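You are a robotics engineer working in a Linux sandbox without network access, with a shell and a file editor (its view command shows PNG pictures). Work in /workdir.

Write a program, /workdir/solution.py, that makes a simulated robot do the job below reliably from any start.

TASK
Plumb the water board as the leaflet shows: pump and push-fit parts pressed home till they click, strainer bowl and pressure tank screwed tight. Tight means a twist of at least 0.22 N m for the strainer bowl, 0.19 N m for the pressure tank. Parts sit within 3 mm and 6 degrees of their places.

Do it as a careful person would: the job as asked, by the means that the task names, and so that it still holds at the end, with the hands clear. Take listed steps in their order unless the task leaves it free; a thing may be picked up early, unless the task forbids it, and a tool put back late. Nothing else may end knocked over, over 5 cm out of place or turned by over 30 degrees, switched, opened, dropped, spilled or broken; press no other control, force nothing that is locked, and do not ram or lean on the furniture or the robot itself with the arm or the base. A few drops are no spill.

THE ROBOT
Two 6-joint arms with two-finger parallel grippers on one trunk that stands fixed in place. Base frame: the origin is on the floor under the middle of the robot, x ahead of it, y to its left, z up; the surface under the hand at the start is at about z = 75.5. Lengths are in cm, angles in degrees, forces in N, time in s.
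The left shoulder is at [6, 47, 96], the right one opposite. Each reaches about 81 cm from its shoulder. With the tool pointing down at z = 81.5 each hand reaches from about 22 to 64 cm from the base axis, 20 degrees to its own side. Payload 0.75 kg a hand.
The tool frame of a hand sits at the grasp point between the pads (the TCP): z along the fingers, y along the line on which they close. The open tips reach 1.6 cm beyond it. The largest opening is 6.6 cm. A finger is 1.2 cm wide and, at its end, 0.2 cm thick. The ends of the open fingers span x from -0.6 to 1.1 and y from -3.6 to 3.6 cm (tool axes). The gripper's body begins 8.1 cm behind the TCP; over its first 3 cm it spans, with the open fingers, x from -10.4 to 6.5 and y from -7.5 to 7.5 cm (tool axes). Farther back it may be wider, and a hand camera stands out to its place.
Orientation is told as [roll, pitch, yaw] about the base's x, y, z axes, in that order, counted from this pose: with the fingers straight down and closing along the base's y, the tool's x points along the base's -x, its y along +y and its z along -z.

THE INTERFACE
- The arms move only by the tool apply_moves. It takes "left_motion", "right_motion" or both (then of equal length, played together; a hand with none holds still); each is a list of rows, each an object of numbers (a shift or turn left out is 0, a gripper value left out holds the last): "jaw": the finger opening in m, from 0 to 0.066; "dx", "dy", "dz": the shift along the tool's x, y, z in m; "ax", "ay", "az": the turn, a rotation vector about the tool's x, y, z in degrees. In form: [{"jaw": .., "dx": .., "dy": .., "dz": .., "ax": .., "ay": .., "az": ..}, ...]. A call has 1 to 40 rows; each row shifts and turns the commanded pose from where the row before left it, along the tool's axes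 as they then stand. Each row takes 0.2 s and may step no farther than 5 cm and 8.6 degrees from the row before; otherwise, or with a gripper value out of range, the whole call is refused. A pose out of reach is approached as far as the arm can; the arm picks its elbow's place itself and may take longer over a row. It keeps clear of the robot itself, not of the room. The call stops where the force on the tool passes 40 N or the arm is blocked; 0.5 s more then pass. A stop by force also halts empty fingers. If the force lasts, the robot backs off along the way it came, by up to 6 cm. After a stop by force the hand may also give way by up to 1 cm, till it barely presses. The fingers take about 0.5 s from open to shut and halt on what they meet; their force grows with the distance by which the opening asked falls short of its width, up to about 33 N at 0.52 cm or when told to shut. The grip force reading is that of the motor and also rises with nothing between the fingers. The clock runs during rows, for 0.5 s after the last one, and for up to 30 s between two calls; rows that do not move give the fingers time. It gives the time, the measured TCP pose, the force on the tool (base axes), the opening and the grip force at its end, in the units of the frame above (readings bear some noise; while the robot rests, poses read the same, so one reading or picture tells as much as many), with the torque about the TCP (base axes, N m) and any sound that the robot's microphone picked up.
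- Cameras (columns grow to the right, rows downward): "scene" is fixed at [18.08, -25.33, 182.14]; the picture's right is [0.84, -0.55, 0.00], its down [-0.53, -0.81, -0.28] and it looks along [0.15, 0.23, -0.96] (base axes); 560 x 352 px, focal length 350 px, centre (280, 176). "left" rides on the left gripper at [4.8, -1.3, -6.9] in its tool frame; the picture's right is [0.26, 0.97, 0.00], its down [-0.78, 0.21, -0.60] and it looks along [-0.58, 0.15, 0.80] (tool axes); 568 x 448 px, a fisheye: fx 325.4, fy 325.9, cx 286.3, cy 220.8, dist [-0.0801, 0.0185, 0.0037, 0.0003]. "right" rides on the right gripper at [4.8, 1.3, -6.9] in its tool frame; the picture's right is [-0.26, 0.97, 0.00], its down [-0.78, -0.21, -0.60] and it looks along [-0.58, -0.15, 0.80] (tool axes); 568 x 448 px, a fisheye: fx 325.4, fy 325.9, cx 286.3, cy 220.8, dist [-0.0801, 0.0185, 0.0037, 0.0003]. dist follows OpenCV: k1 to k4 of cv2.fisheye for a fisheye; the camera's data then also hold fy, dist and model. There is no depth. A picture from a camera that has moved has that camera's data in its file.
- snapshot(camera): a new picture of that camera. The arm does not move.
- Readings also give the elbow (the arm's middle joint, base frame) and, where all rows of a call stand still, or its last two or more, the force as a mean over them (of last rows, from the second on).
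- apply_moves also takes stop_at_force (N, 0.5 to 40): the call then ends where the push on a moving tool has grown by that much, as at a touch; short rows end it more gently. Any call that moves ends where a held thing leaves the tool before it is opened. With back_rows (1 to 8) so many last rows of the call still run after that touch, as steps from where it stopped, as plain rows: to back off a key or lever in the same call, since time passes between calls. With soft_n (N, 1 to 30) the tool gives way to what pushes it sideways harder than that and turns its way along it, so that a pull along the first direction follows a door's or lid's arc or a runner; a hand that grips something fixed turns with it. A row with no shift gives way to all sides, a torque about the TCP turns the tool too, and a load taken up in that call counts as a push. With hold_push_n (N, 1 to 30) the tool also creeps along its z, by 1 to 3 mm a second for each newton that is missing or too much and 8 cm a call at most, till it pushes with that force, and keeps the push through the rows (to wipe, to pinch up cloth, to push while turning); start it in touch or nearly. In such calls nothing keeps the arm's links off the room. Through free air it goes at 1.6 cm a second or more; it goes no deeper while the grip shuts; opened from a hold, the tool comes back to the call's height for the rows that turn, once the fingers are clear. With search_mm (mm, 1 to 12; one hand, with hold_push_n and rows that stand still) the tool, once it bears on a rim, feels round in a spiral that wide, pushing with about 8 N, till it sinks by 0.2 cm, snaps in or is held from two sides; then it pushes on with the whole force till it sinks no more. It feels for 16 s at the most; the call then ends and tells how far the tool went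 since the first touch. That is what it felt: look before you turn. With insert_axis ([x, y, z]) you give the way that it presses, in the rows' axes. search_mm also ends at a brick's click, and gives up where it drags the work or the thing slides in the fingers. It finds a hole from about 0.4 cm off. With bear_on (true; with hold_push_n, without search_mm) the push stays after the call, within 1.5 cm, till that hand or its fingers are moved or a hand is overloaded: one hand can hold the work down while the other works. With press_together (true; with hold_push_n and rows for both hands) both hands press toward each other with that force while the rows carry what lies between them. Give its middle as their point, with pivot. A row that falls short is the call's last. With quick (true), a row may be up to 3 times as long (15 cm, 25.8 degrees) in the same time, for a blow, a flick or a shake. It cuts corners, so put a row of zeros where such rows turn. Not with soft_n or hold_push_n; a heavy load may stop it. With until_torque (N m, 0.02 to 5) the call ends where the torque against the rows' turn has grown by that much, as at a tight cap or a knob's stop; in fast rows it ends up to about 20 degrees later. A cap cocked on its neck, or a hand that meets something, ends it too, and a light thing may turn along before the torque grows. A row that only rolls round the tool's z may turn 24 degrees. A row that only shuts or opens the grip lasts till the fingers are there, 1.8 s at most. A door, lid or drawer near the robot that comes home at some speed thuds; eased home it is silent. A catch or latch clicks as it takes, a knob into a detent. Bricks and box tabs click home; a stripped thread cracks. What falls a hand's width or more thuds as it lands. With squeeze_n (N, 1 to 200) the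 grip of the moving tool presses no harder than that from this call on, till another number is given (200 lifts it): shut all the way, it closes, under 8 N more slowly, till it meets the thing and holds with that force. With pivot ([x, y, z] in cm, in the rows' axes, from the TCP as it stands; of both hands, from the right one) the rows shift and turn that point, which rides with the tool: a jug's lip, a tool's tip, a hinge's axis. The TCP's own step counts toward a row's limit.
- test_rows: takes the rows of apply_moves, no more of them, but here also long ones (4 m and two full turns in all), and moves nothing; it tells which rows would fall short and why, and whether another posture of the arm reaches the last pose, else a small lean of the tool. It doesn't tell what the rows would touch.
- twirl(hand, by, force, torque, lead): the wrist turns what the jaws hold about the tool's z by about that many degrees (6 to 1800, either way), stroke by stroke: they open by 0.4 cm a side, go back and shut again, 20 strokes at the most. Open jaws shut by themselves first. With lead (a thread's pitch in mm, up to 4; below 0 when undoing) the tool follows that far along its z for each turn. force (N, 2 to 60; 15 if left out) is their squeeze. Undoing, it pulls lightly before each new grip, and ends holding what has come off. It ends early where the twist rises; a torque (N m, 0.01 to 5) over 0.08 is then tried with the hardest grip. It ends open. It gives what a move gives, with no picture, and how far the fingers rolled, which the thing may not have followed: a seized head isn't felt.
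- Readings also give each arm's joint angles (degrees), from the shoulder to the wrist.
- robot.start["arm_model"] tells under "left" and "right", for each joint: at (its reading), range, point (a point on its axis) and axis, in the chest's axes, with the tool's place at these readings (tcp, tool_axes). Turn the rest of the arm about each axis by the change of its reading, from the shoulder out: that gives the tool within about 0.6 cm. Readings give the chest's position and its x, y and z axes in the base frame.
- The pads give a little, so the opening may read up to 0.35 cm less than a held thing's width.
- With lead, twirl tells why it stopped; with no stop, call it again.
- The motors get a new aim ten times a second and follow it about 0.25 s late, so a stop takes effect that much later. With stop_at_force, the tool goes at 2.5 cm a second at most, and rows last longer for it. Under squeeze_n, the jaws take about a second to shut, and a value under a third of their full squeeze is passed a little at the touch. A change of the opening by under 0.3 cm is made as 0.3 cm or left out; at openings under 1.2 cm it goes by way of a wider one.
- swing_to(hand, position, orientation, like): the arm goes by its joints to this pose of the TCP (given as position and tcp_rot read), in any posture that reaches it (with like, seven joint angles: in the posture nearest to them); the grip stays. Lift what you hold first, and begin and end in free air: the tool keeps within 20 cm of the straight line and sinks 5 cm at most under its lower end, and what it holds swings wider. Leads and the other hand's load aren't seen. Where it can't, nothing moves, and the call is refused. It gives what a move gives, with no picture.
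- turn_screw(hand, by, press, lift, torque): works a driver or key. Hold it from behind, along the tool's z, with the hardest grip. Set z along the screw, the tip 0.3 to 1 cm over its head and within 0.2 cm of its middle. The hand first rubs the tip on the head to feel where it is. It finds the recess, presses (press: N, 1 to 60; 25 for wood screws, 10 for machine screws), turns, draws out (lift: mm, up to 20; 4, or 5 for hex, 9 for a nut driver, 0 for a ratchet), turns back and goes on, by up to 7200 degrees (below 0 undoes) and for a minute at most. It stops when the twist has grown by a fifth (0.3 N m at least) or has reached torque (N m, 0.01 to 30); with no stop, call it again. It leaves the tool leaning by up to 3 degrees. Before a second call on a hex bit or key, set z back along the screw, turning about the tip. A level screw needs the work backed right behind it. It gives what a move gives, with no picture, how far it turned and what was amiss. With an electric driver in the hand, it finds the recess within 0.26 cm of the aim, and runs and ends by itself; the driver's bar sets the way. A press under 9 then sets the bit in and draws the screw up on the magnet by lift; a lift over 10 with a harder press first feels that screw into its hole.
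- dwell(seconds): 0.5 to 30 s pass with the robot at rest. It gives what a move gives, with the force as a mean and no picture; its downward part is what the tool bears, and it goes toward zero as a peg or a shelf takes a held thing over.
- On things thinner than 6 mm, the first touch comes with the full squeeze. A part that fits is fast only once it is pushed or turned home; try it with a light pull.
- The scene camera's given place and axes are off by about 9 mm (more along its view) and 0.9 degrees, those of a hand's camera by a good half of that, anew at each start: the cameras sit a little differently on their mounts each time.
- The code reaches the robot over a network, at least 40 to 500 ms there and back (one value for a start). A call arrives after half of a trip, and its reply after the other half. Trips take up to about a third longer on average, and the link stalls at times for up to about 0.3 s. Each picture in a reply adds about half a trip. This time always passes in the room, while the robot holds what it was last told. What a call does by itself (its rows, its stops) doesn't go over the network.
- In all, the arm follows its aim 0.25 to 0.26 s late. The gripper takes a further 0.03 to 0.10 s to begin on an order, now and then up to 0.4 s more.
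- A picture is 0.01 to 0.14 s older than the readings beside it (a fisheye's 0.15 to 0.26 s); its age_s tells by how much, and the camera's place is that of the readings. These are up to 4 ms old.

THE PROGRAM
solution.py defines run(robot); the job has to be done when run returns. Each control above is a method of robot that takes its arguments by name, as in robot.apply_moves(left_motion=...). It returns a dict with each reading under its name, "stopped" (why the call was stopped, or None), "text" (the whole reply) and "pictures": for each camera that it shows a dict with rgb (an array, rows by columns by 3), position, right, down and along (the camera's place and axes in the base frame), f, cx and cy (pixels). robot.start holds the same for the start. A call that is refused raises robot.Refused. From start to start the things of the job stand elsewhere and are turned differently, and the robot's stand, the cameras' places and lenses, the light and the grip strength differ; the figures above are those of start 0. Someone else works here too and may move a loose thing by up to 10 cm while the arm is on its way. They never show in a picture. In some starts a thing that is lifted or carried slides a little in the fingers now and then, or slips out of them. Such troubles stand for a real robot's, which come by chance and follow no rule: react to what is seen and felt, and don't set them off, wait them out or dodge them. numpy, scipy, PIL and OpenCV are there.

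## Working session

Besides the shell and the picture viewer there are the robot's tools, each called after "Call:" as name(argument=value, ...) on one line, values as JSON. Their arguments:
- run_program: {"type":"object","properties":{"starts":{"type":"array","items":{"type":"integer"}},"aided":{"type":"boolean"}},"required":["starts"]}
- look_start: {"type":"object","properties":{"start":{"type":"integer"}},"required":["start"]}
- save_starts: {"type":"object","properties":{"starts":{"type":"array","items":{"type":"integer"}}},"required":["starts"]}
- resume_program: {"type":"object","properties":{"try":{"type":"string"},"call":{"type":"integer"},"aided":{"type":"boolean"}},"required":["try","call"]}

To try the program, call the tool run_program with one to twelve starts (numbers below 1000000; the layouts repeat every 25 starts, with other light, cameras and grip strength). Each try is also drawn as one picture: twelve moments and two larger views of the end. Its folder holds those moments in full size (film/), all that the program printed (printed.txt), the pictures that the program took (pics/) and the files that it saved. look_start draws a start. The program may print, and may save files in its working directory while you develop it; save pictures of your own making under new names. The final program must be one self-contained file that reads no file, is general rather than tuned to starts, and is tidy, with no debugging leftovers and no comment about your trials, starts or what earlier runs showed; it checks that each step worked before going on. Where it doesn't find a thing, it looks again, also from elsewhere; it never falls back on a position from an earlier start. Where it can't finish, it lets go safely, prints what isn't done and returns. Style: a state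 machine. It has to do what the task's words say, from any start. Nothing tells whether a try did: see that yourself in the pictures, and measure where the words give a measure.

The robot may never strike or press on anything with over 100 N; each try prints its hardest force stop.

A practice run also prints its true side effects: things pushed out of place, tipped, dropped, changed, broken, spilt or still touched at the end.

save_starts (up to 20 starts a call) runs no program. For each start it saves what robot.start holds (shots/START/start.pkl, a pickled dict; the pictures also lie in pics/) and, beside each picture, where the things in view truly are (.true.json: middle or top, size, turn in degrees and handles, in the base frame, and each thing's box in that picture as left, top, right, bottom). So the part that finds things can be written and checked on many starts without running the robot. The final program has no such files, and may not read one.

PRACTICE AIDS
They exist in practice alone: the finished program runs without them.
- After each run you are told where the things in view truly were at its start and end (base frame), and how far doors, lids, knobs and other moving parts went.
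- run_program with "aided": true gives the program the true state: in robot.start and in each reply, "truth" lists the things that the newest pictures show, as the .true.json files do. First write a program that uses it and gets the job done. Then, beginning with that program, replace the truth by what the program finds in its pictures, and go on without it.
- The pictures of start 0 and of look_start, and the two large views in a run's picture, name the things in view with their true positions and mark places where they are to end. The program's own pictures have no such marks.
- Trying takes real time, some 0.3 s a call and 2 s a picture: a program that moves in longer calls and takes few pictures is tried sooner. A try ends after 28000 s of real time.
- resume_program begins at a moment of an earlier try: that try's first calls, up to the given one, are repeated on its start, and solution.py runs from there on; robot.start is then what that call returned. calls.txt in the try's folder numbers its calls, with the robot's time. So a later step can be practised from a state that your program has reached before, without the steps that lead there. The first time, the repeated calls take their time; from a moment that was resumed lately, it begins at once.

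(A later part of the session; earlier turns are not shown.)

```bash
cd /workdir && wc -l src/* dev/*.py && cat src/00_head* src/05_trace* src/10_math* src/20_solids*
```

```text
    21 src/00_head.py
     2 src/05_trace.py
   121 src/10_math.py
   201 src/20_solids.py
   151 src/30_parts.py
   120 src/35_jobs.py
   204 src/40_fit.py
   185 src/50_arm.py
   210 src/55_rig.py
   206 src/60_eyes.py
   190 src/62_find.py
   261 src/65_plan.py
   448 src/70_job.py
    22 dev/S.py
     3 dev/build.py
    43 dev/dims.py
    11 dev/ed.py
     8 dev/exp.py
    36 dev/exp1.py
    17 dev/exp2.py
    43 dev/exp3.py
    34 dev/geo.py
    63 dev/lib0.py
   100 dev/models.py
    22 dev/tru.py
    73 dev/wrap.py
  2795 total
"""Plumbs the water board as its leaflet shows.

Lengths are in cm, angles in degrees, forces in N. A pose is a 4 x 4 matrix in the base frame.

The hand cameras place everything: solid models of the board and its parts are fitted to the edges
in their pictures. The same fits correct the arms' kinematics. A planner picks grips that both
reach and clear the surroundings, and a state machine works through the leaflet's steps.
"""
import collections
import contextlib
import copy
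import functools
import itertools

import cv2
import numpy as np
from scipy.spatial import ConvexHull
from scipy.spatial.distance import cdist
from scipy.spatial.transform import Rotation

cv2.setNumThreads(1)
def trace(*words, **things):
    pass
# ---------------------------------------------------------------- poses

X, Y, Z = np.eye(3)


def unit(v):
    v = np.asarray(v, float)
    return v / (np.linalg.norm(v, axis=-1, keepdims=True) + 1e-12)


def norm(v):
    return np.linalg.norm(v, axis=-1)


def dot(a, b):
    return np.einsum('...i,...i->...', a, b)


def angle(a, b):
    return np.degrees(np.arccos(np.clip(dot(unit(a), unit(b)), -1, 1)))


def wrap(degrees):
    return (degrees + 180) % 360 - 180


def heading(v):
    return np.degrees(np.arctan2(v[..., 1], v[..., 0]))


def pose(rotation=None, position=(0, 0, 0)):
    result = np.eye(4)
    if rotation is not None:
        result[:3, :3] = rotation
    result[:3, 3] = position
    return result


def shift(x, y=None, z=None):
    return pose(None, x if y is None else (x, y, z))


def translations(steps):
    result = np.tile(np.eye(4), (len(steps), 1, 1))
    result[:, :3, 3] = steps
    return result


def turn(axis, degrees):
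    """Pose of a pure rotation; a stack of them for an array of angles."""
    radians = np.radians(degrees)[..., None, None]
    cross = np.cross(np.eye(3), unit(axis))
    result = np.zeros(radians.shape[:-2] + (4, 4))
    result[..., :3, :3] = np.eye(3) + np.sin(radians) * cross + (1 - np.cos(radians)) * (cross @ cross)
    result[..., 3, 3] = 1
    return result


def turn_about(point, axis, degrees):
    return shift(point) @ turn(axis, degrees) @ shift(-np.asarray(point, float))


def swing(point, start, end):
    """The least turn about the point that takes one direction into another."""
    return turn_about(point, np.cross(start, end), angle(start, end))


def inverse(poses):
    result = np.zeros_like(poses)
    result[..., :3, :3] = np.swapaxes(poses[..., :3, :3], -1, -2)
    result[..., :3, 3] = -np.einsum('...ji,...j->...i', poses[..., :3, :3], poses[..., :3, 3])
    result[..., 3, 3] = 1
    return result


def carry(poses, points):
    """The points moved by a pose, or by each of a stack of poses."""
    points = np.asarray(points, float)
    moved = points @ np.swapaxes(poses[..., :3, :3], -1, -2)
    return moved + (poses[..., :3, 3] if points.ndim == 1 else poses[..., None, :3, 3])


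def nudged(start, step):
    """The pose turned about its own origin by step[:3] and shifted by step[3:], in base axes."""
    return pose(Rotation.from_rotvec(step[:3], degrees=True).as_matrix() @ start[:3, :3], start[:3, 3] + step[3:])


def offset(start, end):
    """The step that nudges start into end."""
    rotation = Rotation.from_matrix(end[..., :3, :3] @ np.swapaxes(start[..., :3, :3], -1, -2))
    return np.concatenate([rotation.as_rotvec(degrees=True), end[..., :3, 3] - start[..., :3, 3]], -1)


def apart(a, b):
    """Distance and angle between two poses."""
    step = offset(a, b)
    return norm(step[3:]), norm(step[:3])


def frame(z_axis, y_hint, position=(0, 0, 0)):
    z_axis = unit(z_axis)
    x_axis = unit(np.cross(y_hint, z_axis))
    return pose(np.column_stack([x_axis, np.cross(z_axis, x_axis), z_axis]), position)


def across(axis):
    """Two unit vectors square to the axis and to each other."""
    first = unit(np.cross(axis, X if abs(axis[0]) < 0.8 else Y))
    return first, np.cross(axis, first)


def stiffness(degrees, cm):
    """Information matrix of a pose that is known to so many degrees and cm along the base axes."""
    return np.diag(1 / np.r_[np.broadcast_to(degrees, 3), np.broadcast_to(cm, 3)].astype(float) ** 2)


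def tied(body, hinge, degrees, cm):
    """The same for a body that can turn and shift by so much about and along the axes of a hinge pose."""
    matrix = np.kron(np.eye(2), hinge[:3, :3].T)
    matrix[3:, :3] = hinge[:3, :3].T @ np.radians(np.cross(np.eye(3), hinge[:3, 3] - body.position)).T
    return matrix.T @ stiffness(degrees, cm) @ matrix
# ---------------------------------------------------------------- solid models

MAX_FACES = 16


class Rod:
    """A cylinder or cone from a to b. trust weighs its edges in a fit; 0 only hides what is behind."""

    def __init__(self, a, b, radius, colour, cap=None, end_radius=None, trust=1.0, rims=(1, 1)):
        self.a = np.array(a, float)
        self.length = norm(np.array(b, float) - self.a)
        self.axis = unit(np.array(b, float) - self.a)
        self.radii = radius, radius if end_radius is None else end_radius
        self.colour, self.cap = colour, cap or colour
        self.trust, self.rims = trust, rims
        self.middle = self.a + self.axis * self.length / 2
        self.reach = np.hypot(self.length / 2, max(self.radii))

    def edges(self, eye, spacing):
        """Points, tangents and steps along the rims and along the outline seen from the eye."""
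        u, v = across(self.axis)
        found = []
        for radius, height, wanted in zip(self.radii, (0, self.length), self.rims):
            if wanted:
                count = int(np.clip(round(6.28 * radius / spacing / 4) * 4, 12, 64))
                t = np.linspace(0, 2 * np.pi, count, endpoint=False)[:, None]
                found.append((self.a + height * self.axis + radius * (np.cos(t) * u + np.sin(t) * v),
                              np.cos(t) * v - np.sin(t) * u, 6.28 * radius / count))
        count = int(min(round(self.length / spacing), 60))
        if count:
            e, slope = eye - self.a, (self.radii[1] - self.radii[0]) / self.length
            cosine = (self.radii[0] + slope * (e @ self.axis)) / (np.hypot(e @ u, e @ v) + 1e-9)
            heights = (np.arange(count)[:, None] + 0.5) * self.length / count
            for side in (-1, 1):
                t = np.arctan2(e @ v, e @ u) + side * np.arccos(np.clip(cosine, -1, 1))
                radial = np.cos(t) * u + np.sin(t) * v
                along = self.axis + slope * radial
                found.append((self.a + self.radii[0] * radial + heights * along,
                              np.tile(unit(along), (count, 1)), self.length / count))
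        return found

    def distance(self, points):
        relative = points - self.middle
        height = relative @ self.axis
        radial = np.sqrt(np.maximum(dot(relative, relative) - height ** 2, 0))
        radial = radial - np.interp(height, (-self.length / 2, self.length / 2), self.radii)
        axial = np.abs(height) - self.length / 2
        return np.hypot(np.maximum(radial, 0), np.maximum(axial, 0)) + np.minimum(np.maximum(radial, axial), 0)


class Hull:
    """A convex solid with flat faces; faces that look up have the cap's colour."""

    def __init__(self, corners, colour, cap=None, trust=1.0):
        self.corners = np.array(corners, float)
        self.colour, self.cap, self.trust = colour, cap or colour, trust
        hull = ConvexHull(self.corners)
        self.faces = hull.equations[np.unique(hull.equations.round(4) + 0.0, axis=0, return_index=True)[1]]
        on_face = np.abs(self.corners @ self.faces[:, :3].T + self.faces[:, 3]) < 1e-3
        self.lines = [(i, j) for i, j in itertools.combinations(sorted(hull.vertices), 2)
                      if (on_face[i] & on_face[j]).sum() >= 2]
        self.middle = self.corners.mean(0)
        self.reach = norm(self.corners - self.middle).max()

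    def edges(self, eye, spacing):
        found = []
        for i, j in self.lines:
            line = self.corners[j] - self.corners[i]
            count = int(min(round(norm(line) / spacing), 40))
            if count:
                found.append((self.corners[i] + (np.arange(count)[:, None] + 0.5) / count * line,
                              np.tile(unit(line), (count, 1)), norm(line) / count))
        return found

    def distance(self, points):
        return (points @ self.faces[:, :3].T + self.faces[:, 3]).max(-1)


def box(xs, ys, zs, colour, cap=None, trust=1.0):
    return Hull(list(itertools.product(xs, ys, zs)), colour, cap, trust)


def upright(x, y, z0, z1, radius, colour, cap=None, **options):
    return Rod((x, y, z0), (x, y, z1), radius, colour, cap, **options)


class Shape:
    """Solids that move together."""

    def __init__(self, solids, spacing=0.3):
        self.solids, self.spacing = solids, spacing
        rods = [s for s in solids if isinstance(s, Rod)]
        hulls = [s for s in solids if isinstance(s, Hull)]
        ordered = rods + hulls
        self.rod_count = len(rods)
        self.middles = np.array([s.middle for s in ordered])
        self.reaches = np.array([s.reach for s in ordered])
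        self.colours = np.array([(s.colour, s.cap) for s in ordered], float)
        self.trusts = np.array([s.trust for s in ordered], float)
        self.rods = np.array([(*s.a, *s.axis, s.length, *s.radii) for s in rods]).reshape(-1, 9)
        self.faces = np.array([np.resize(s.faces, (MAX_FACES, 4)) for s in hulls]).reshape(-1, MAX_FACES, 4)
        self.middle = (self.middles.min(0) + self.middles.max(0)) / 2
        self.reach = (norm(self.middles - self.middle) + self.reaches).max()

    def edges(self, eye):
        """Points, tangents, steps and trust of all edges that a fit may use."""
        found = [(p, t, np.full(len(p), step), np.full(len(p), s.trust))
                 for s in self.solids if s.trust > 0 for p, t, step in s.edges(eye, self.spacing)]
        return [np.concatenate(column) for column in zip(*found)]

    def distance(self, points, within):
        """Distance of each point from the shape; exact only where it is under within."""
        result = np.array(np.broadcast_to(within, len(points)), float)
        for solid in self.solids:
            near = np.flatnonzero(norm(points - solid.middle) - solid.reach < result)
            if len(near):
                result[near] = np.minimum(result[near], solid.distance(points[near]))
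        return result

    def marks(self):
        """Points spread evenly over the shape's edges."""
        points = np.vstack([self.edges(self.middle + 1000 * eye)[0] for eye in (X + 0.1 * Z, Y + 0.1 * Z)])
        chosen, gaps = [], norm(points - self.middle) + 100
        for _ in range(40):
            chosen.append(points[gaps.argmax()])
            gaps = np.minimum(gaps, norm(points - chosen[-1]))
        return np.array(chosen)

    def cast(self, eye, rays):
        """Depth, colour and trust of what each ray from the eye meets first."""
        towards = self.middles - eye
        along = rays @ towards.T
        ray, solid = np.nonzero((dot(towards, towards) - along ** 2 < self.reaches ** 2) & (along > -self.reaches))
        depth, cap = np.empty(len(ray)), np.empty(len(ray), int)
        rod = solid < self.rod_count
        with np.errstate(divide='ignore', invalid='ignore'):
            depth[rod], cap[rod] = self._meet_rods(eye, rays[ray[rod]], self.rods[solid[rod]])
            depth[~rod], cap[~rod] = self._meet_hulls(eye, rays[ray[~rod]], self.faces[solid[~rod] - self.rod_count])
        order = np.argsort(-depth)
        result = np.full(len(rays), np.inf), np.zeros((len(rays), 3)), np.zeros(len(rays))
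        for column, values in zip(result, (depth, self.colours[solid, cap], self.trusts[solid])):
            column[ray[order]] = values[order]
        return result

    @staticmethod
    def _meet_rods(eye, rays, rods):
        start, axis, length, r0, r1 = eye - rods[:, :3], rods[:, 3:6], *rods[:, 6:].T
        slope, h0, dh = (r1 - r0) / length, dot(start, axis), dot(rays, axis)
        radius = r0 - 0.002 + slope * h0
        a = 1 - dh ** 2 * (1 + slope ** 2)
        b = dot(start, rays) - h0 * dh - radius * slope * dh
        c = dot(start, start) - h0 ** 2 - radius ** 2
        side = (-b - np.sqrt(b * b - a * c)) / a
        height = h0 + side * dh
        side = np.where((side > 0) & (height >= 0) & (height <= length), side, np.inf)
        end = (np.where(dh < 0, length, 0) - h0) / dh
        end = np.where((end > 0) & (a * end ** 2 + 2 * b * end + c <= 0), end, np.inf)
        return np.minimum(side, end), (end < side) & (dh < 0)

    @staticmethod
    def _meet_hulls(eye, rays, faces):
        rate = dot(faces[..., :3], rays[:, None])
        t = -(faces[..., :3] @ eye + faces[..., 3] + 0.001) / rate
        entries = np.where(rate < 0, t, -np.inf)
        entry, leave = entries.max(1), np.where(rate >= 0, t, np.inf).min(1)
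        top = faces[np.arange(len(rays)), entries.argmax(1), 2] > 0.9
        return np.where((entry < leave) & (leave > 0), np.maximum(entry, 0), np.inf), top


class Body:
    """A shape at a pose."""

    def __init__(self, name, shape, at=None):
        self.name, self.shape, self.pose = name, shape, at

    @property
    def position(self):
        return self.pose[:3, 3]

    @property
    def middle(self):
        return carry(self.pose, self.shape.middle)

    def distance(self, points, within):
        return self.shape.distance(carry(inverse(self.pose), points), within)


def cast(bodies, eye, rays):
    """Depth, colour, trust and index of the body that each ray meets first."""
    depth, colour = np.full(len(rays), np.inf), np.tile(np.array(WOOD, float), (len(rays), 1))
    trust, index = np.ones(len(rays)), np.full(len(rays), -1)
    for i, body in enumerate(bodies):
        towards = body.middle - eye
        near = np.flatnonzero(towards @ towards - (rays @ towards) ** 2 < body.shape.reach ** 2)
        if len(near):
            d, c, t = body.shape.cast(carry(inverse(body.pose), eye), rays[near] @ body.pose[:3, :3])
            nearer = d < depth[near]
            hit = near[nearer]
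            depth[hit], colour[hit], trust[hit], index[hit] = d[nearer], c[nearer], t[nearer], i
    return depth, colour, trust, index
```

```bash
cd /workdir && cat src/30_parts* src/35_jobs*
```

```text
# ---------------------------------------------------------------- the things of the job

WOOD, PALE_WOOD, PLY_EDGE, HOLE = (195, 150, 95), (235, 200, 130), (150, 115, 60), (95, 70, 40)
BROWN, WHITE, PAPER = (98, 72, 58), (222, 212, 196), (185, 172, 152)
GREY, DARK_GREY, BLACK, BORE = (150, 147, 138), (85, 82, 75), (40, 37, 33), (80, 70, 58)
SKY, AZURE, BRASS, YELLOW = (80, 130, 180), (58, 100, 155), (150, 98, 22), (230, 195, 60)
CLEAR, MESH, RUBBER, STEEL = (180, 162, 125), (125, 100, 72), (222, 80, 50), (170, 158, 138)
PAINTS = {'blue': (52, 70, 122), 'red': (160, 44, 30), 'green': (58, 100, 43)}

TABLE, BOARD_TOP, RACK_TOP = 74.0, 75.5, 76.2
MANIFOLD_X, PORT_TOP = 7.5, 4.0
PORTS = {'blue': 17.0, 'red': 11.8, 'green': 6.6, 'link': 1.0, 'gauge': -4.2, 'tank': -11.5, 'stop': -17.8}
CRADLE, STRAINER, OUTLET = (-4.5, -3.5), (-7.0, 16.0), (-9.0, 10.0)


def hexagon(x, y, z0, z1, radius, colour, cap=None):
    corners = np.radians(np.arange(0, 360, 60))
    return Hull([(x + radius * np.cos(t), y + radius * np.sin(t), z) for t in corners for z in (z0, z1)], colour, cap)


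def patch(x, y, z, half_x, half_y, colour):
    return box((x - half_x, x + half_x), (y - half_y, y + half_y), (z - 0.3, z + 0.01), colour)


def socket(x, y, foot, top, colour, collet=SKY):
    """An upright push-fit socket with its coloured collet."""
    return [upright(x, y, foot, top - 0.04, 1.09, colour, rims=(0, 1), trust=0.5),
            upright(x, y, top - 0.3, top, 0.96, collet, rims=(0, 1), trust=2),
            upright(x, y, top - 0.1, top + 0.01, 0.6, min(colour, BORE), rims=(0, 1), trust=2)]


def board_shape():
    x, (cx, cy), (sx, sy) = MANIFOLD_X, CRADLE, STRAINER
    solids = [box((-12.5, 12.5), (-20.5, 20.5), (-1.5, 0), PLY_EDGE, BROWN, trust=0.3),
              Rod((x, -19.3, 1.3), (x, 18.8, 1.3), 1.1, WHITE, trust=0.5),
              hexagon(x, PORTS['tank'], 3.0, 4.08, 1.44, (150, 90, 15), (250, 200, 90)),
              hexagon(x, PORTS['tank'], 3.8, 4.09, 0.89, (90, 50, 10)),
              upright(x, PORTS['tank'], 1.3, 3.0, 1.15, (120, 75, 15), rims=(0, 0), trust=0.5),
              upright(sx, sy, 0, 2.22, 2.7, BLACK, (48, 45, 40)),
              upright(sx, sy, 2.22, 3.48, 1.92, BLACK, (52, 49, 44), rims=(0, 1)),
              upright(sx, sy, 3.4, 3.49, 1.38, (28, 26, 24), rims=(0, 1)),
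              Rod((sx, sy, 1.3), (*OUTLET, 1.3), 0.75, BLACK, rims=(0, 0), trust=0.3),
              Rod((sx, sy, 1.3), (sx, sy + 4.4, 1.3), 0.8, BLACK, trust=0)]
    solids += socket(*OUTLET, 0, PORT_TOP, BLACK)
    for name, y in PORTS.items():
        if name != 'tank':
            solids += socket(x, y, 1.3, PORT_TOP, WHITE)
    for y in (14.4, 3.8, -7.8):
        solids += [Rod((x, y - 0.5, 1.3), (x, y + 0.5, 1.3), 1.17, (115, 112, 105)),
                   box((x - 2, x + 2), (y - 0.5, y + 0.5), (0, 0.25), DARK_GREY, trust=0)]
    for k in (-1, 1):
        solids += [box((cx + k * 2.41, cx + k * 3.01), (cy - 6.62, cy + 6.62), (0, 0.8), DARK_GREY, GREY),
                   box((cx - 3.01, cx + 3.01), (cy + k * 6.02, cy + k * 6.62), (0, 0.8), DARK_GREY, GREY),
                   patch(cx + k, -7.5, 0.02, 0.41, 0.41, (210, 140, 30))]
        solids += [upright(k * 11.3, y, 0, 0.1, 0.4, (200, 195, 185), rims=(0, 1)) for y in (-19.3, 19.3)]
    return Shape(solids, 0.4)


def stand_shape(half_x, half_y, holes, extras=()):
    """A parts board with its square holes."""
    plate = box((-half_x, half_x), (-half_y, half_y), (TABLE - RACK_TOP, 0), (190, 155, 90), PALE_WOOD, trust=0.5)
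    return Shape([plate, *extras] + [patch(x, y, 0, half, half, HOLE) for x, y, half in holes], 0.4)


def rack_shape():
    holes = [(-4.5, -5.5, 1.24), (-4.5, 6, 0.64), (-11.5, -4.5, 0.64)] + [(3.5, y, 0.64) for y in (-5.2, 0, 5.2)]
    extras = [box((-7.5, -1.5), (0.1, 0.9), (0, 0.8), WOOD, trust=0), upright(-4.5, 0.5, 0.8, 1.6, 0.4, WOOD, trust=0)]
    return stand_shape(15.5, 8.5, holes, extras)


def holder_shape():
    return stand_shape(9.5, 8, [(-6, 4.5, 0.65), (-6, -4.5, 0.65), (-0.5, 4.5, 0.65), (7, 4.5, 0.65), (4, -4, 0.84)])


def leaflet_shape():
    return Shape([Hull([(x, y, z) for y in (-21, 21) for x, z in ((0, 0), (14, 26.5), (19.3, 0))], PAPER)], 1.0)


def wall_shape():
    """The corner of the room that juts into the table, in the board's frame."""
    return Shape([box((26.7, 70), (-100, -40.6), (-1.5, 120), PAPER, trust=-1)])


def pump_shape():
    head = [(k * (2.58 - inset), y, z) for k in (-1, 1) for inset, z in ((0, 1.2), (0, 5.95), (0.45, 6.4))
            for y in (2.0 + inset, 7.07 - inset)]
    return Shape([box((-2.33, 2.33), (-5.9, 5.9), (0, 0.8), BLACK, trust=0.5),
                  Rod((0, -7.0, 3.68), (0, 2.0, 3.68), 2.44, BLACK),
                  Rod((0, -7.5, 3.68), (0, -7.0, 3.68), 2.14, GREY, trust=0.5),
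                  Rod((0, 7.07, 3.68), (0, 8.0, 3.68), 1.4, BLACK, trust=0.5),
                  Hull(head, AZURE, trust=0.4), patch(0, 4.57, 6.4, 0.81, 1.81, WHITE),
                  Rod((-4.5, 4.5, 1.7), (4.5, 4.5, 1.7), 0.8, BLACK, trust=0),
                  *socket(-4.5, 4.5, 1.0, 3.96, BLACK), *socket(4.5, 4.5, 1.0, 3.96, BLACK)])


def link_shape(span, colour):
    solids = [Rod((0, -span / 2, 4.05), (0, span / 2, 4.05), 0.58, colour, rims=(0, 0))]
    for k in (-1, 1):
        y = k * span / 2
        solids += [upright(0, y, 0, 1.73, 0.58, colour, rims=(1, 0)), upright(0, y, 1.73, 4.8, 1.03, WHITE),
                   Rod((0, y, 4.05), (0, y - k * 2.26, 4.05), 1.03, WHITE, rims=(0, 1)),
                   upright(0, y, 4.8, 5.1, 1.03, WHITE, end_radius=0.75, rims=(0, 1), trust=0.5)]
    return Shape(solids, 0.25)


def tank_shape():
    return Shape([upright(0, 0, 0, 1.06, 0.78, BRASS, rims=(1, 0)), upright(0, 0, 1.06, 1.84, 1.37, BRASS, trust=0.1),
                  upright(0, 0, 1.84, 3.33, 1.1, AZURE, end_radius=2.79, trust=0.5),
                  upright(0, 0, 3.33, 5.77, 2.79, AZURE, rims=(0, 0)), upright(0, 0, 5.77, 8.81, 2.79, WHITE),
                  upright(0, 0, 8.81, 10.49, 2.79, AZURE, rims=(0, 1)),
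                  upright(0, 0, 10.49, 11.06, 2.79, AZURE, end_radius=2.52, rims=(0, 1), trust=0.5),
                  upright(0, 0, 11.06, 12.3, 2.52, AZURE, end_radius=0.6, rims=(0, 0), trust=0.5),
                  upright(0, 0, 12.3, 13.4, 0.42, BLACK)])


def gauge_shape():
    return Shape([upright(0, 0, 0, 1.9, 0.58, BRASS, rims=(1, 0), trust=2), upright(0, 0, 1.9, 2.65, 0.88, BRASS, trust=0.1),
                  upright(0, 0, 2.65, 4.7, 2.1, STEEL, rims=(1, 0), trust=0.2),
                  upright(0, 0, 4.6, 4.71, 2.06, (235, 228, 215), rims=(0, 1))], 0.25)


def stop_shape():
    return Shape([upright(0, 0, 0, 1.73, 0.59, YELLOW, rims=(1, 0)), upright(0, 0, 1.73, 3.15, 0.9, YELLOW),
                  upright(0, 0, 3.15, 3.3, 0.9, YELLOW, end_radius=0.72, rims=(0, 1))], 0.15)


def screen_shape():
    return Shape([upright(0, 0, 0, 0.22, 1.2, (160, 140, 115), trust=0.2),
                  upright(0, 0, 0.22, 3.78, 1.1, MESH, rims=(0, 0), trust=0.5), upright(0, 0, 3.78, 4, 1.2, WHITE),
                  upright(0, 0, 3.9, 4.01, 0.91, (110, 90, 68), rims=(0, 1))], 0.2)


def ring_shape():
    points = [(2.32 * np.cos(t), 2.32 * np.sin(t), 0.2) for t in np.radians(np.arange(0, 361, 18))]
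    return Shape([Rod(a, b, 0.2, RUBBER, rims=(0, 0)) for a, b in zip(points, points[1:])], 0.35)


def bowl_shape():
    return Shape([upright(0, 0, 0, 1.6, 2.6, CLEAR, trust=0.5), upright(0, 0, 1.6, 4.3, 2.35, CLEAR),
                  upright(0, 0, 4.3, 4.8, 2.35, CLEAR, end_radius=1.9, rims=(0, 1))])


def riser_shape(colour):
    return Shape([upright(0, 0, 0, 6.2, 0.59, colour),
                  upright(0, 0, 6.1, 6.21, 0.42, tuple(0.27 * c for c in colour), rims=(0, 1))], 0.2)


def valve_shape(colour):
    return Shape([*socket(0, 0, 0, 5.59, WHITE, tuple(0.8 * c + 50 for c in colour)),
                  Rod((0, 0, 2.85), (-1.7, 0, 2.85), 0.72, colour, rims=(0, 0), trust=0.5),
                  Rod((-1.97, -1.4, 2.85), (-1.97, 1.4, 2.85), 0.38, colour)], 0.2)
# ---------------------------------------------------------------- parts, their grips and their seats

PAD = np.array([0.4, 0.0, 0.9])          # the middle of the finger pads, in the tool frame
LEANS, SPINS = np.arange(0, 181, 10), np.arange(0, 360, 10)

FIX, PASS, SHIFT = range(3)              # what a grip is good for at best: fixing a part, handing it over, or moving it

# A round stretch of a part where it may be gripped. bite is how far the fingertips pass its middle, and play how
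# much wider they open. In a tight spot the grip may slide along it, and close at a slant in the given range.
Handle = collections.namedtuple('Handle', 'middle axis diameter bite cost use slide slant play',
                                defaults=(0.7, 0, FIX, 0, (-4, 4), 1.4))
ASKEW, ENDWISE = (-30, 30), (75, 105)


def grip_poses(handle, spin, lean, roll, bite, slide=0, slant=0):
    """Poses of the tool in the part's frame. Each number may be an array."""
    def along(axis, lengths):
        return translations(np.atleast_1d(lengths)[:, None] * axis)

    return (frame(handle.axis, across(handle.axis)[0], handle.middle) @ along(Z, slide) @ turn(Z, spin) @ turn(X, slant)
            @ turn(Y, 180 - lean) @ turn(Z, roll) @ shift(-PAD[0], 0, -FINGERTIP) @ along(Z, bite))


class Part(Body):
    """A loose part.

    seat is its place in the board's frame, depth how far it sinks into that place, and joint how it
    is fixed there. folds tells how often it looks the same in a full turn about its z; 0 means round.
    """

    def __init__(self, name, shape, seat, depth, joint, handles, folds=0, pinch=(0, 200), weight=0.2, two_ended=False,
                 faint=0.4):
        super().__init__(name, shape)
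        self.seat, self.depth, self.joint, self.handles = seat, depth, joint, handles
        self.folds, self.pinch, self.weight, self.two_ended = folds, pinch, weight, two_ended
        self.faint, self.leans = faint, False
        self.threaded, self.fitted, self.setbacks = False, False, 0

    def grips(self):
        """The grips that close squarely on the middle of a handle, with the spins about it side by side."""
        kinds = [(h, lean, roll) for h in self.handles if h.use != SHIFT for lean in LEANS for roll in (0, 180)]
        return Grips(self, np.concatenate([grip_poses(h, SPINS, lean, roll, h.bite) for h, lean, roll in kinds]),
                     [h for h, _, _ in kinds for _ in SPINS], 1 if self.folds else len(SPINS))

    def holds(self, width, handle):
        """Whether fingers that stop at this width have the handle between them."""
        return max(0.4 * handle.diameter, self.pinch[0] + 0.05) < width < handle.diameter + 0.4


class Grips:
    """Ways to hold a part, as poses of the tool in its frame. Runs of stride grips differ by a spin that doesn't show."""

    def __init__(self, part, poses, handles, stride=1):
        self.poses, self.handles, self.stride = poses, handles, stride
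        self.widths, self.openings, self.costs, self.uses = np.array(
            [(h.diameter, min(h.diameter + h.play, OPEN), h.cost, h.use) for h in handles], float).reshape(-1, 4).T
        for width, opening in set(zip(self.widths, self.openings)):
            chosen = np.flatnonzero((self.widths == width) & (self.openings == opening))
            for jaw, back in ((width + 0.3, 0), (opening, 0), (opening, 1.5), (opening, 3)):
                balls = placed(self.poses[chosen[::stride]] @ shift(0, 0, -back), hand_balls(jaw))
                gaps = part.shape.distance(balls[..., :3].reshape(-1, 3), 4.0).reshape(balls.shape[:2]) - balls[..., 3]
                self.costs[chosen[np.repeat(gaps.min(1), stride) < 0]] = np.inf

    def beside(self, grip, width, wanted=True):
        """The cost of each grip for a second hand, while a first one holds the part with this grip."""
        costs, first = np.full(len(self.costs), np.inf), placed(grip, np.vstack([hand_balls(width), finger_balls(width + 1)]))
        for second in np.unique(self.widths):
            chosen = np.flatnonzero(np.isfinite(self.costs) & (self.widths == second) & wanted
                                    & (angle(self.poses[:, :3, 2], grip[:3, 2]) > 45))
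            for part in np.array_split(chosen, len(chosen) // 100 + 1):
                balls = placed(self.poses[part], np.vstack([hand_balls(second), finger_balls(second + 1.4)]))
                costs[part] = tightness(ball_gaps(balls, first) - 0.15) * 2
        return costs


def make_parts():
    """The parts in the leaflet's order."""
    def port(name, z):
        return shift(MANIFOLD_X, PORTS[name], z)

    def link(name, span, colour, seat):
        handles = [Handle((0, 0, 4.05), Y, 1.16, 0.9, slide=span / 2 - 2.9, slant=ASKEW)]
        for y in (-span / 2, span / 2):
            handles += [Handle((0, y, 3.2), Z, 2.06, 0.7, 1, PASS, 1.0, (-15, 15)),
                        Handle((0, y, 0.7), Z, 1.16, 0.7, 1, PASS, 0.3, ASKEW),
                        Handle((0, y - np.sign(y), 4.05), Y, 2.06, 0.7, 1, SHIFT, 0.8, (-15, 15))]
        return Part(name, link_shape(span, colour), seat, 1.7, 'push', handles, folds=2)

    stem = PORT_TOP - 1.72
    parts = [
        Part('pump', pump_shape(), shift(*CRADLE, 0), 0.8, 'push',
             [Handle((0, 0.2, 3.68), Y, 4.88, 1.2, slide=0.5), Handle((0, -4.5, 3.68), Y, 4.88, 1.2, 8, SHIFT, 2)],
             folds=1, weight=3),
        Part('screen', screen_shape(), shift(*STRAINER, 2.6), 0.9, 'set',
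             [Handle((0, 0, 3.2), Z, 2.3, slide=0.4), Handle((0, 0, 0.8), Z, 2.3, 0.7, 1, PASS, 0.4),
              Handle((0, 0, 2), Z, 4.0, 0.7, 2, SHIFT, 0, ENDWISE)], pinch=(0, 8), two_ended=True),
        Part('ring', ring_shape(), shift(*STRAINER, 2.22), 1.3, 'set', [Handle((0, 0, 0.2), Z, 5.0, 0.7)], pinch=(4.6, 200),
             two_ended=True),
        Part('bowl', bowl_shape(), shift(*STRAINER, 2.5), 1.0, 'screw', [Handle((0, 0, 3.2), Z, 4.7, 1.0, slide=0.5)],
             faint=0.2),
        link('short link', 7.5, BLACK, shift(MANIFOLD_X - 3.75, PORTS['link'], stem) @ turn(Z, 90)),
        link('long link', 9.0, PAINTS['blue'], shift(OUTLET[0], OUTLET[1] - 4.5, stem)),
        Part('tank', tank_shape(), port('tank', 3.03), 1.05, 'screw',
             [Handle((0, 0, z), Z, 5.58, 1.2, cost, slide=0.7) for z, cost in ((9.3, 0.5), (7.0, 0), (4.5, 1))]
             + [Handle((0, 0, 0.5), Z, 1.56, 0.9, 8, SHIFT, 0, (-10, 10)),
                Handle((0, 0, 12.95), Z, 0.84, 0.9, 9, SHIFT, 0, (-10, 10))], weight=1.5),
        Part('stop', stop_shape(), port('stop', stem), 1.7, 'push',
             [Handle((0, 0, 2.65), Z, 1.8, 0.55, slant=(-15, 15)), Handle((0, 0, 0.7), Z, 1.18, 0.5, 1, PASS, 0.2, ASKEW),
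              Handle((0, 0, 1.65), Z, 3.3, 0.55, 2, SHIFT, 0, ENDWISE)]),
        Part('gauge', gauge_shape(), port('gauge', stem), 1.7, 'push',
             [Handle((0, 0, 3.8), Z, 4.2, 0.8, slide=0.3), Handle((0, 0, 0.8), Z, 1.16, 0.7, 1, PASS, 0.3)], weight=0.6)]
    parts += [Part(f'{colour} riser', riser_shape(PAINTS[colour]), port(colour, stem), 1.7, 'push',
                   [Handle((0, 0, 4.6), Z, 1.18, 0.9, slide=0.8), Handle((0, 0, 3.4), Z, 1.18, 0.9, 0.5, slant=ASKEW),
                    Handle((0, 0, 1.4), Z, 1.18, 0.9, 0.5, PASS, 0.8)], two_ended=True)
              for colour in ('green', 'red', 'blue')]
    parts += [Part(f'{colour} valve', valve_shape(PAINTS[colour]), port(colour, stem + 4.5), 1.7, 'push',
                   [Handle((0, 0, 4.5), Z, 2.16, 0.8, slide=0.4), Handle((0, 0, 1.1), Z, 2.16, 0.7, 1, PASS, 0.4)], folds=1)
              for colour in ('green', 'red', 'blue')]
    return parts
```

```bash
cd /workdir && cat src/65_plan*
```

```text
# ---------------------------------------------------------------- choosing grips and viewpoints

APPROACH, HOVER = 6.5, 3.0               # free way before a grip, and over a seat's mouth
SIGHT = unit((-0.3, 0, 0.95))            # a line of sight that the fingers leave free, in the tool frame
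LOOKS = np.array([turn(Z, h) @ turn(Y, -tilt) @ pose(FINGERS_DOWN) @ turn(Z, roll)
                  for tilt in (0, 15, 30, 45, 58) for h in (range(-90, 91, 18) if tilt else [0])
                  for roll in (0, 45, -45, 90, -90, 180)])
MEETING = np.array([36.0, 0.0, 100.0])
TUMBLES = np.array([pose(r, MEETING) for r in Rotation.random(600, random_state=0).as_matrix()])
HANDING, LAYING = 9, 12                  # the cost of a handover, and of laying a part down

# A way to go on with a held part: where the part is to be brought, and with which grip the other hand takes it there.
Way = collections.namedtuple('Way', 'cost kind place index')


def awkwardness(joints):
    """A cost for postures that are stretched out, twisted or near a joint's limit; infinite out of reach."""
    slack = Arm.slack(joints)
    stretch = np.maximum(75 - joints[..., 2], 0) / 24
    cost = 10 / np.maximum(slack, 1) + np.abs(joints[..., 3]) / 90 + np.abs(joints[..., 5]) / 200 + stretch ** 2
    return np.where(slack > 1.5, cost, np.inf)


def tightness(gaps):
    """A cost for passing close by something; infinite for touching it."""
    return np.where(gaps > 0.03, 1.5 / (np.maximum(gaps, 0) + 0.25), np.inf)


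def floor_gaps(tools, width):
    """How high the hand stays over the level z = 0."""
    balls = placed(tools, hand_balls(width))
    return (balls[..., 2] - balls[..., 3]).min(-1)


def strokes(costs):
    """How many spins in a row can be reached when turning clockwise from each spin."""
    reachable, counts = np.isfinite(costs), np.zeros(costs.shape)
    going = reachable.copy()
    for k in range(1, len(SPINS)):
        going &= np.roll(reachable, k, -1)
        counts += going
    return counts


class Planner:
    """Finds ways to hold and to see things that are in reach and keep clear."""

    def __init__(self, rig, board):
        self.rig, self.board = rig, board

    def efforts(self, arm, tools, widths, moves, skip):
        """The cost of working at each tool pose, with the hand also passing through the moves from it."""
        joints = arm.solve(tools)
        costs, gaps = awkwardness(joints), np.full(len(tools), 3.0)
        stages = [joints] + [arm.solve(moved) for moved in moves]
        for stage in stages[1:]:
            costs[(arm.slack(stage) < -1) | (np.abs(stage - joints).max(-1) > 50)] = np.inf
        for stage in stages:
            for width in np.unique(widths):
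                chosen = np.flatnonzero(np.isfinite(costs) & (widths == width) & (gaps > 0))
                if len(chosen):
                    gaps[chosen] = np.minimum(gaps[chosen], self.rig.gaps(arm.balls(stage[chosen], width), skip))
        return costs + tightness(gaps)

    def pick_costs(self, arm, part, grips):
        costs, valid = grips.costs.copy(), np.isfinite(grips.costs)
        tools = part.pose @ grips.poses[valid]
        moves = [tools @ shift(0, 0, -APPROACH / 2), tools @ shift(0, 0, -APPROACH), shift(0, 0, HOVER + 1) @ tools]
        costs[valid] += self.efforts(arm, tools, grips.openings[valid], moves, [part]) + angle(tools[:, :3, 2], -Z) / 60
        return costs

    @staticmethod
    def odd_grips(arm, part):
        """Grips within reach that are shallow, slanted or off a handle's middle, for a part in a tight spot."""
        random, count, poses, handles = np.random.default_rng(part.setbacks), 40000, [], []
        for handle in part.handles:
            spin, lean, roll, bite, slide, slant = random.uniform(
                (0, 0, 0, 0.25, -handle.slide, handle.slant[0]), (360, 180, 2, handle.bite, handle.slide, handle.slant[1]),
                (count, 6)).T
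            grips = grip_poses(handle, spin, lean, 180 * np.floor(roll), bite, slide, slant)
            tools = part.pose @ grips
            for k in np.flatnonzero((tools[:, 2, 2] < -0.3) & np.isfinite(awkwardness(arm.solve(tools))))[:1500]:
                skew = 5 * round(abs(slant[k] - np.mean(handle.slant)) / 5)
                width = handle.diameter / np.cos(np.radians(skew)) + 1.1 * np.tan(np.radians(skew))
                poses.append(grips[k])
                handles.append(handle._replace(diameter=width, cost=handle.cost + 1 + skew / 12 + 1.5 * (handle.bite - bite[k]),
                                               use=SHIFT if skew > 5 else handle.use, play=0.8))
        return Grips(part, np.reshape(poses, (-1, 4, 4)), handles)

    def fixing_costs(self, arm, part, grips, widths):
        """The cost of fixing the part with each grip, at each of the spins that its seat allows."""
        spins = np.arange(part.folds) * 360 / part.folds if part.folds else SPINS
        seats = self.board.pose @ part.seat @ turn(Z, spins)
        tools = (seats @ grips[:, None]).reshape(-1, 4, 4)
        moves = [tools @ shift(0, 0, -APPROACH / 2), shift(0, 0, part.depth + HOVER) @ tools]
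        widths = np.minimum(np.repeat(widths, len(seats)) + 0.8, OPEN)
        costs = self.efforts(arm, tools, widths, moves, [part]).reshape(len(grips), len(seats))
        if part.joint == 'screw':
            counts = strokes(costs)
            costs = np.where(counts >= 3, costs + 50 / (counts + 1), np.inf)
        lean = angle(grips[:, :3, 2], -Z)[:, None]
        return costs + (lean / 35) ** 2 + (lean / 55) ** 8, seats

    def seat_costs(self, part):
        """For each arm, the cost of fixing the part with each of its grips."""
        grips, result = part.grips, {}
        for arm in self.rig.arms:
            costs = np.where(grips.uses == FIX, grips.costs, np.inf)[::grips.stride]
            valid = np.flatnonzero(np.isfinite(costs))
            chosen = valid * grips.stride
            costs[valid] += self.fixing_costs(arm, part, grips.poses[chosen], grips.widths[chosen])[0].min(1)
            result[arm] = np.repeat(costs, grips.stride)
        return result

    def ways_on(self, arm, part, grip, handle, seats):
        """Yields the ways to go on from a grip, the simplest first. Each comes after the least that it can cost."""
        yield 0
        if handle.use == FIX:
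            costs, places = self.fixing_costs(arm, part, grip[None], [handle.diameter])
            yield Way(costs.min(), 'fix', places[costs.argmin()], None)
        if handle.use != SHIFT:
            yield HANDING + 4
            yield self.passing(arm, part, grip, handle.diameter, seats[self.rig.other(arm)] + HANDING)
        yield LAYING + 6
        yield self.resting_place(arm, part, grip, handle.diameter, seats)
        if handle.use != SHIFT:
            yield 2 * HANDING + 8
            costs = np.full(len(seats[arm]), np.inf)
            for index in cheapest(seats[arm], 3):
                back = part.grips.beside(part.grips.poses[index], part.grips.widths[index])
                costs = np.minimum(costs, part.grips.costs + back + seats[arm][index])
            yield self.passing(arm, part, grip, handle.diameter, costs + 2 * HANDING)

    def way_on(self, *held, limit=np.inf, depth=4):
        """The cheapest way on, if there is one under the limit among the first few kinds."""
        best = Way(limit, None, None, None)
        for way in self.ways_on(*held):
            if isinstance(way, Way):
                best = min(best, way, key=lambda each: each.cost)
            elif way >= best.cost or (depth := depth - 1) < 0:
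                break
        return best

    def pick_for(self, part):
        """The arm, the grip and the handle to pick the part up with, minding what has to follow."""
        seats, picks, best = self.seat_costs(part), [], (np.inf, None, None, None)
        for arm in self.rig.arms:
            costs = self.pick_costs(arm, part, part.grips)
            index = (costs + seats[arm]).argmin()
            if costs[index] + seats[arm][index] < best[0]:
                best = costs[index] + seats[arm][index], arm, part.grips, index
            picks += [(costs[k], arm, part.grips, k) for k in varied(costs, 30)]
        if min([pick[0] for pick in picks], default=np.inf) > 7:
            for arm in self.rig.arms:
                grips = self.odd_grips(arm, part)
                costs = self.pick_costs(arm, part, grips)
                picks += [(costs[k], arm, grips, k) for use in (FIX, PASS, SHIFT)
                          for k in cheapest(np.where(grips.uses == use, costs, np.inf), 3)]
        for rank, (cost, arm, grips, index) in enumerate(sorted(picks, key=lambda pick: pick[0])):
            way = self.way_on(arm, part, grips.poses[index], grips.handles[index], seats, limit=best[0] - cost,
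                              depth=4 if rank < 4 else 2)
            if way.kind:
                best = cost + way.cost, arm, grips, index
        if best[1] is None:
            raise Trouble(f'no grip on the {part.name} is in reach')
        _, arm, grips, index = best
        return arm, grips.poses[index], grips.handles[index]

    def passing(self, giver, part, grip, width, costs):
        """The best handover, given what each grip will cost the taker afterwards."""
        taker, grips, best = self.rig.other(giver), part.grips, Way(np.inf, None, None, None)
        costs = costs + grips.beside(grip, width, costs < costs.min() + 12)
        giving = awkwardness(giver.solve(TUMBLES @ grip))
        places, giving = TUMBLES[np.isfinite(giving)], giving[np.isfinite(giving)]
        for index in cheapest(costs, 25):
            tools = places @ grips.poses[index]
            taking = awkwardness(taker.solve(tools)) + awkwardness(taker.solve(tools @ shift(0, 0, -APPROACH)))
            total = costs[index] + giving + taking / 2
            for k in cheapest(np.where(total < best.cost, total, np.inf), 3):
                first, second = (arm.balls(arm.solve(tool), width) for arm, tool in ((giver, places[k] @ grip), (taker, tools[k])))
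                if self.rig.gaps(np.vstack([first, second]), [part]) > 1.5 and ball_gaps(first[-8:], second[-8:]) > 1:
                    best = Way(total[k], 'pass', places[k], index)
                    break
        return best

    def swing_range(self, arm, tool, axis_point):
        """How far the open hand can turn each way from this pose, round an upright axis."""
        ends = []
        for way in (-1, 1):
            angles = way * np.arange(0, 340, 5)
            joints = arm.solve(turn_about(axis_point, Z, angles) @ tool)
            gaps = self.rig.gaps(arm.balls(joints, min(arm.handle.diameter + 1.1, OPEN)), [arm.load])
            free = (arm.slack(joints) > 4) & (gaps > 0.15)
            free = free[1:] & (np.abs(np.diff(joints, axis=0)).max(1) < 20)
            ends.append(angles[np.cumprod(free).sum()])
        return ends

    def resting_place(self, arm, part, grip, width, seats):
        """The best place on the table or the board to lay the part down, for a better grip afterwards."""
        rig, grips, best = self.rig, part.grips, Way(np.inf, None, None, None)
        spots = carry(self.board.pose, grid(np.arange(-16, 17, 3), np.arange(-54, 55, 3), [0]))
        spots[:, 2] = np.where(self.board.distance(spots - Z, 1.0) < 0, BOARD_TOP, TABLE)
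        spots = spots[rig.gaps(np.c_[spots + 2 * Z, np.zeros(len(spots))][:, None], [part]) > 1.9]
        moves = (translations(spots)[:, None] @ turn(Z, np.arange(0, 360, 30))).reshape(-1, 4, 4)
        for rest in resting_poses(part):
            rests = rest @ turn(Z, np.arange(part.folds) * 360 / part.folds if part.folds else SPINS)
            rest = rests[floor_gaps(rests @ grip, width + 1).argmax()]
            if floor_gaps(rest @ grip, width + 1) < -0.3 or carry(rest, part.shape.middle)[2] > 5:
                continue
            places = moves @ rest
            costs = LAYING + awkwardness(arm.solve(places @ grip))
            places, costs = places[np.isfinite(costs)], costs[np.isfinite(costs)]
            again = 30 + np.minimum(*(norm(places[:, :2, 3] - each.shoulder[:2] - (32, 20 * each.sign)) for each in rig.arms)) / 8
            for taker in rig.arms:
                taking = seats[taker] + tightness(floor_gaps(rest @ grips.poses, grips.openings.max()))
                for index in cheapest(taking, 24):
                    again = np.minimum(again, taking[index] + awkwardness(taker.solve(places @ grips.poses[index])))
            for k in cheapest(np.where(costs + again < best.cost, costs + again, np.inf), 150):
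                marks = carry(places[k], part.shape.marks)
                under = np.c_[marks[:, :2], np.full(len(marks), BOARD_TOP - 1)]
                room = min(rig.gaps(np.c_[marks + 2 * Z, np.zeros(len(marks))], [part]) - 1.4,
                           rig.gaps(arm.balls(arm.solve(shift(Z) @ places[k] @ grip), width + 1), [part]))
                if room > 0.4 and np.ptp((self.board.distance(under, 1.0) < 0) * 1) == 0:
                    best = Way(costs[k] + again[k], 'lay', places[k], None)
                    break
        return best

    def viewpoint(self, arm, target, distances, merit, skip=(), clear=3):
        """A posture whose camera has a free view of the target. merit gives a cost for lines of sight.

        Things within clear of the target may be in the way.
        """
        other = self.rig.other(arm)
        looks = turn(Z, heading(target - arm.shoulder)) @ LOOKS
        tools = np.concatenate([shift(target) @ looks @ shift(-arm.mount[:3, 3] - d * SIGHT) for d in distances])
        joints = arm.solve(tools)
        sights = target - carry(tools, arm.mount[:3, 3])
        costs = awkwardness(joints) + np.abs(joints - arm.joints).max(1) / 150 + merit(sights)
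        for chosen in np.array_split(cheapest(costs, 240), 6):
            if len(chosen):
                lines = target - unit(sights[chosen])[:, None] * np.linspace(clear, norm(sights[chosen]) - 3, 10).T[..., None]
                lines = np.concatenate([lines, np.zeros(lines.shape[:2] + (1,))], -1)
                free = np.minimum(self.rig.gaps(lines, skip), ball_gaps(lines, other.balls(other.joints, other.width)))
                room = self.rig.clearance(arm, joints[chosen], OPEN)
                total = costs[chosen] + tightness(free) + tightness(room - 2.2) / 2
                if np.isfinite(total.min()):
                    return joints[chosen[total.argmin()]]
        raise Trouble(f'no free view for the {arm.side} camera')


def cheapest(costs, count):
    """Indices of the lowest finite costs."""
    order = np.argsort(costs)[:count]
    return order[np.isfinite(costs[order])]


def varied(costs, count):
    """Indices of the cheapest grips, no two of which differ in their spin alone."""
    spins = costs.reshape(-1, len(SPINS))
    kinds = cheapest(spins.min(1), count)
    return kinds * len(SPINS) + spins[kinds].argmin(1)
```

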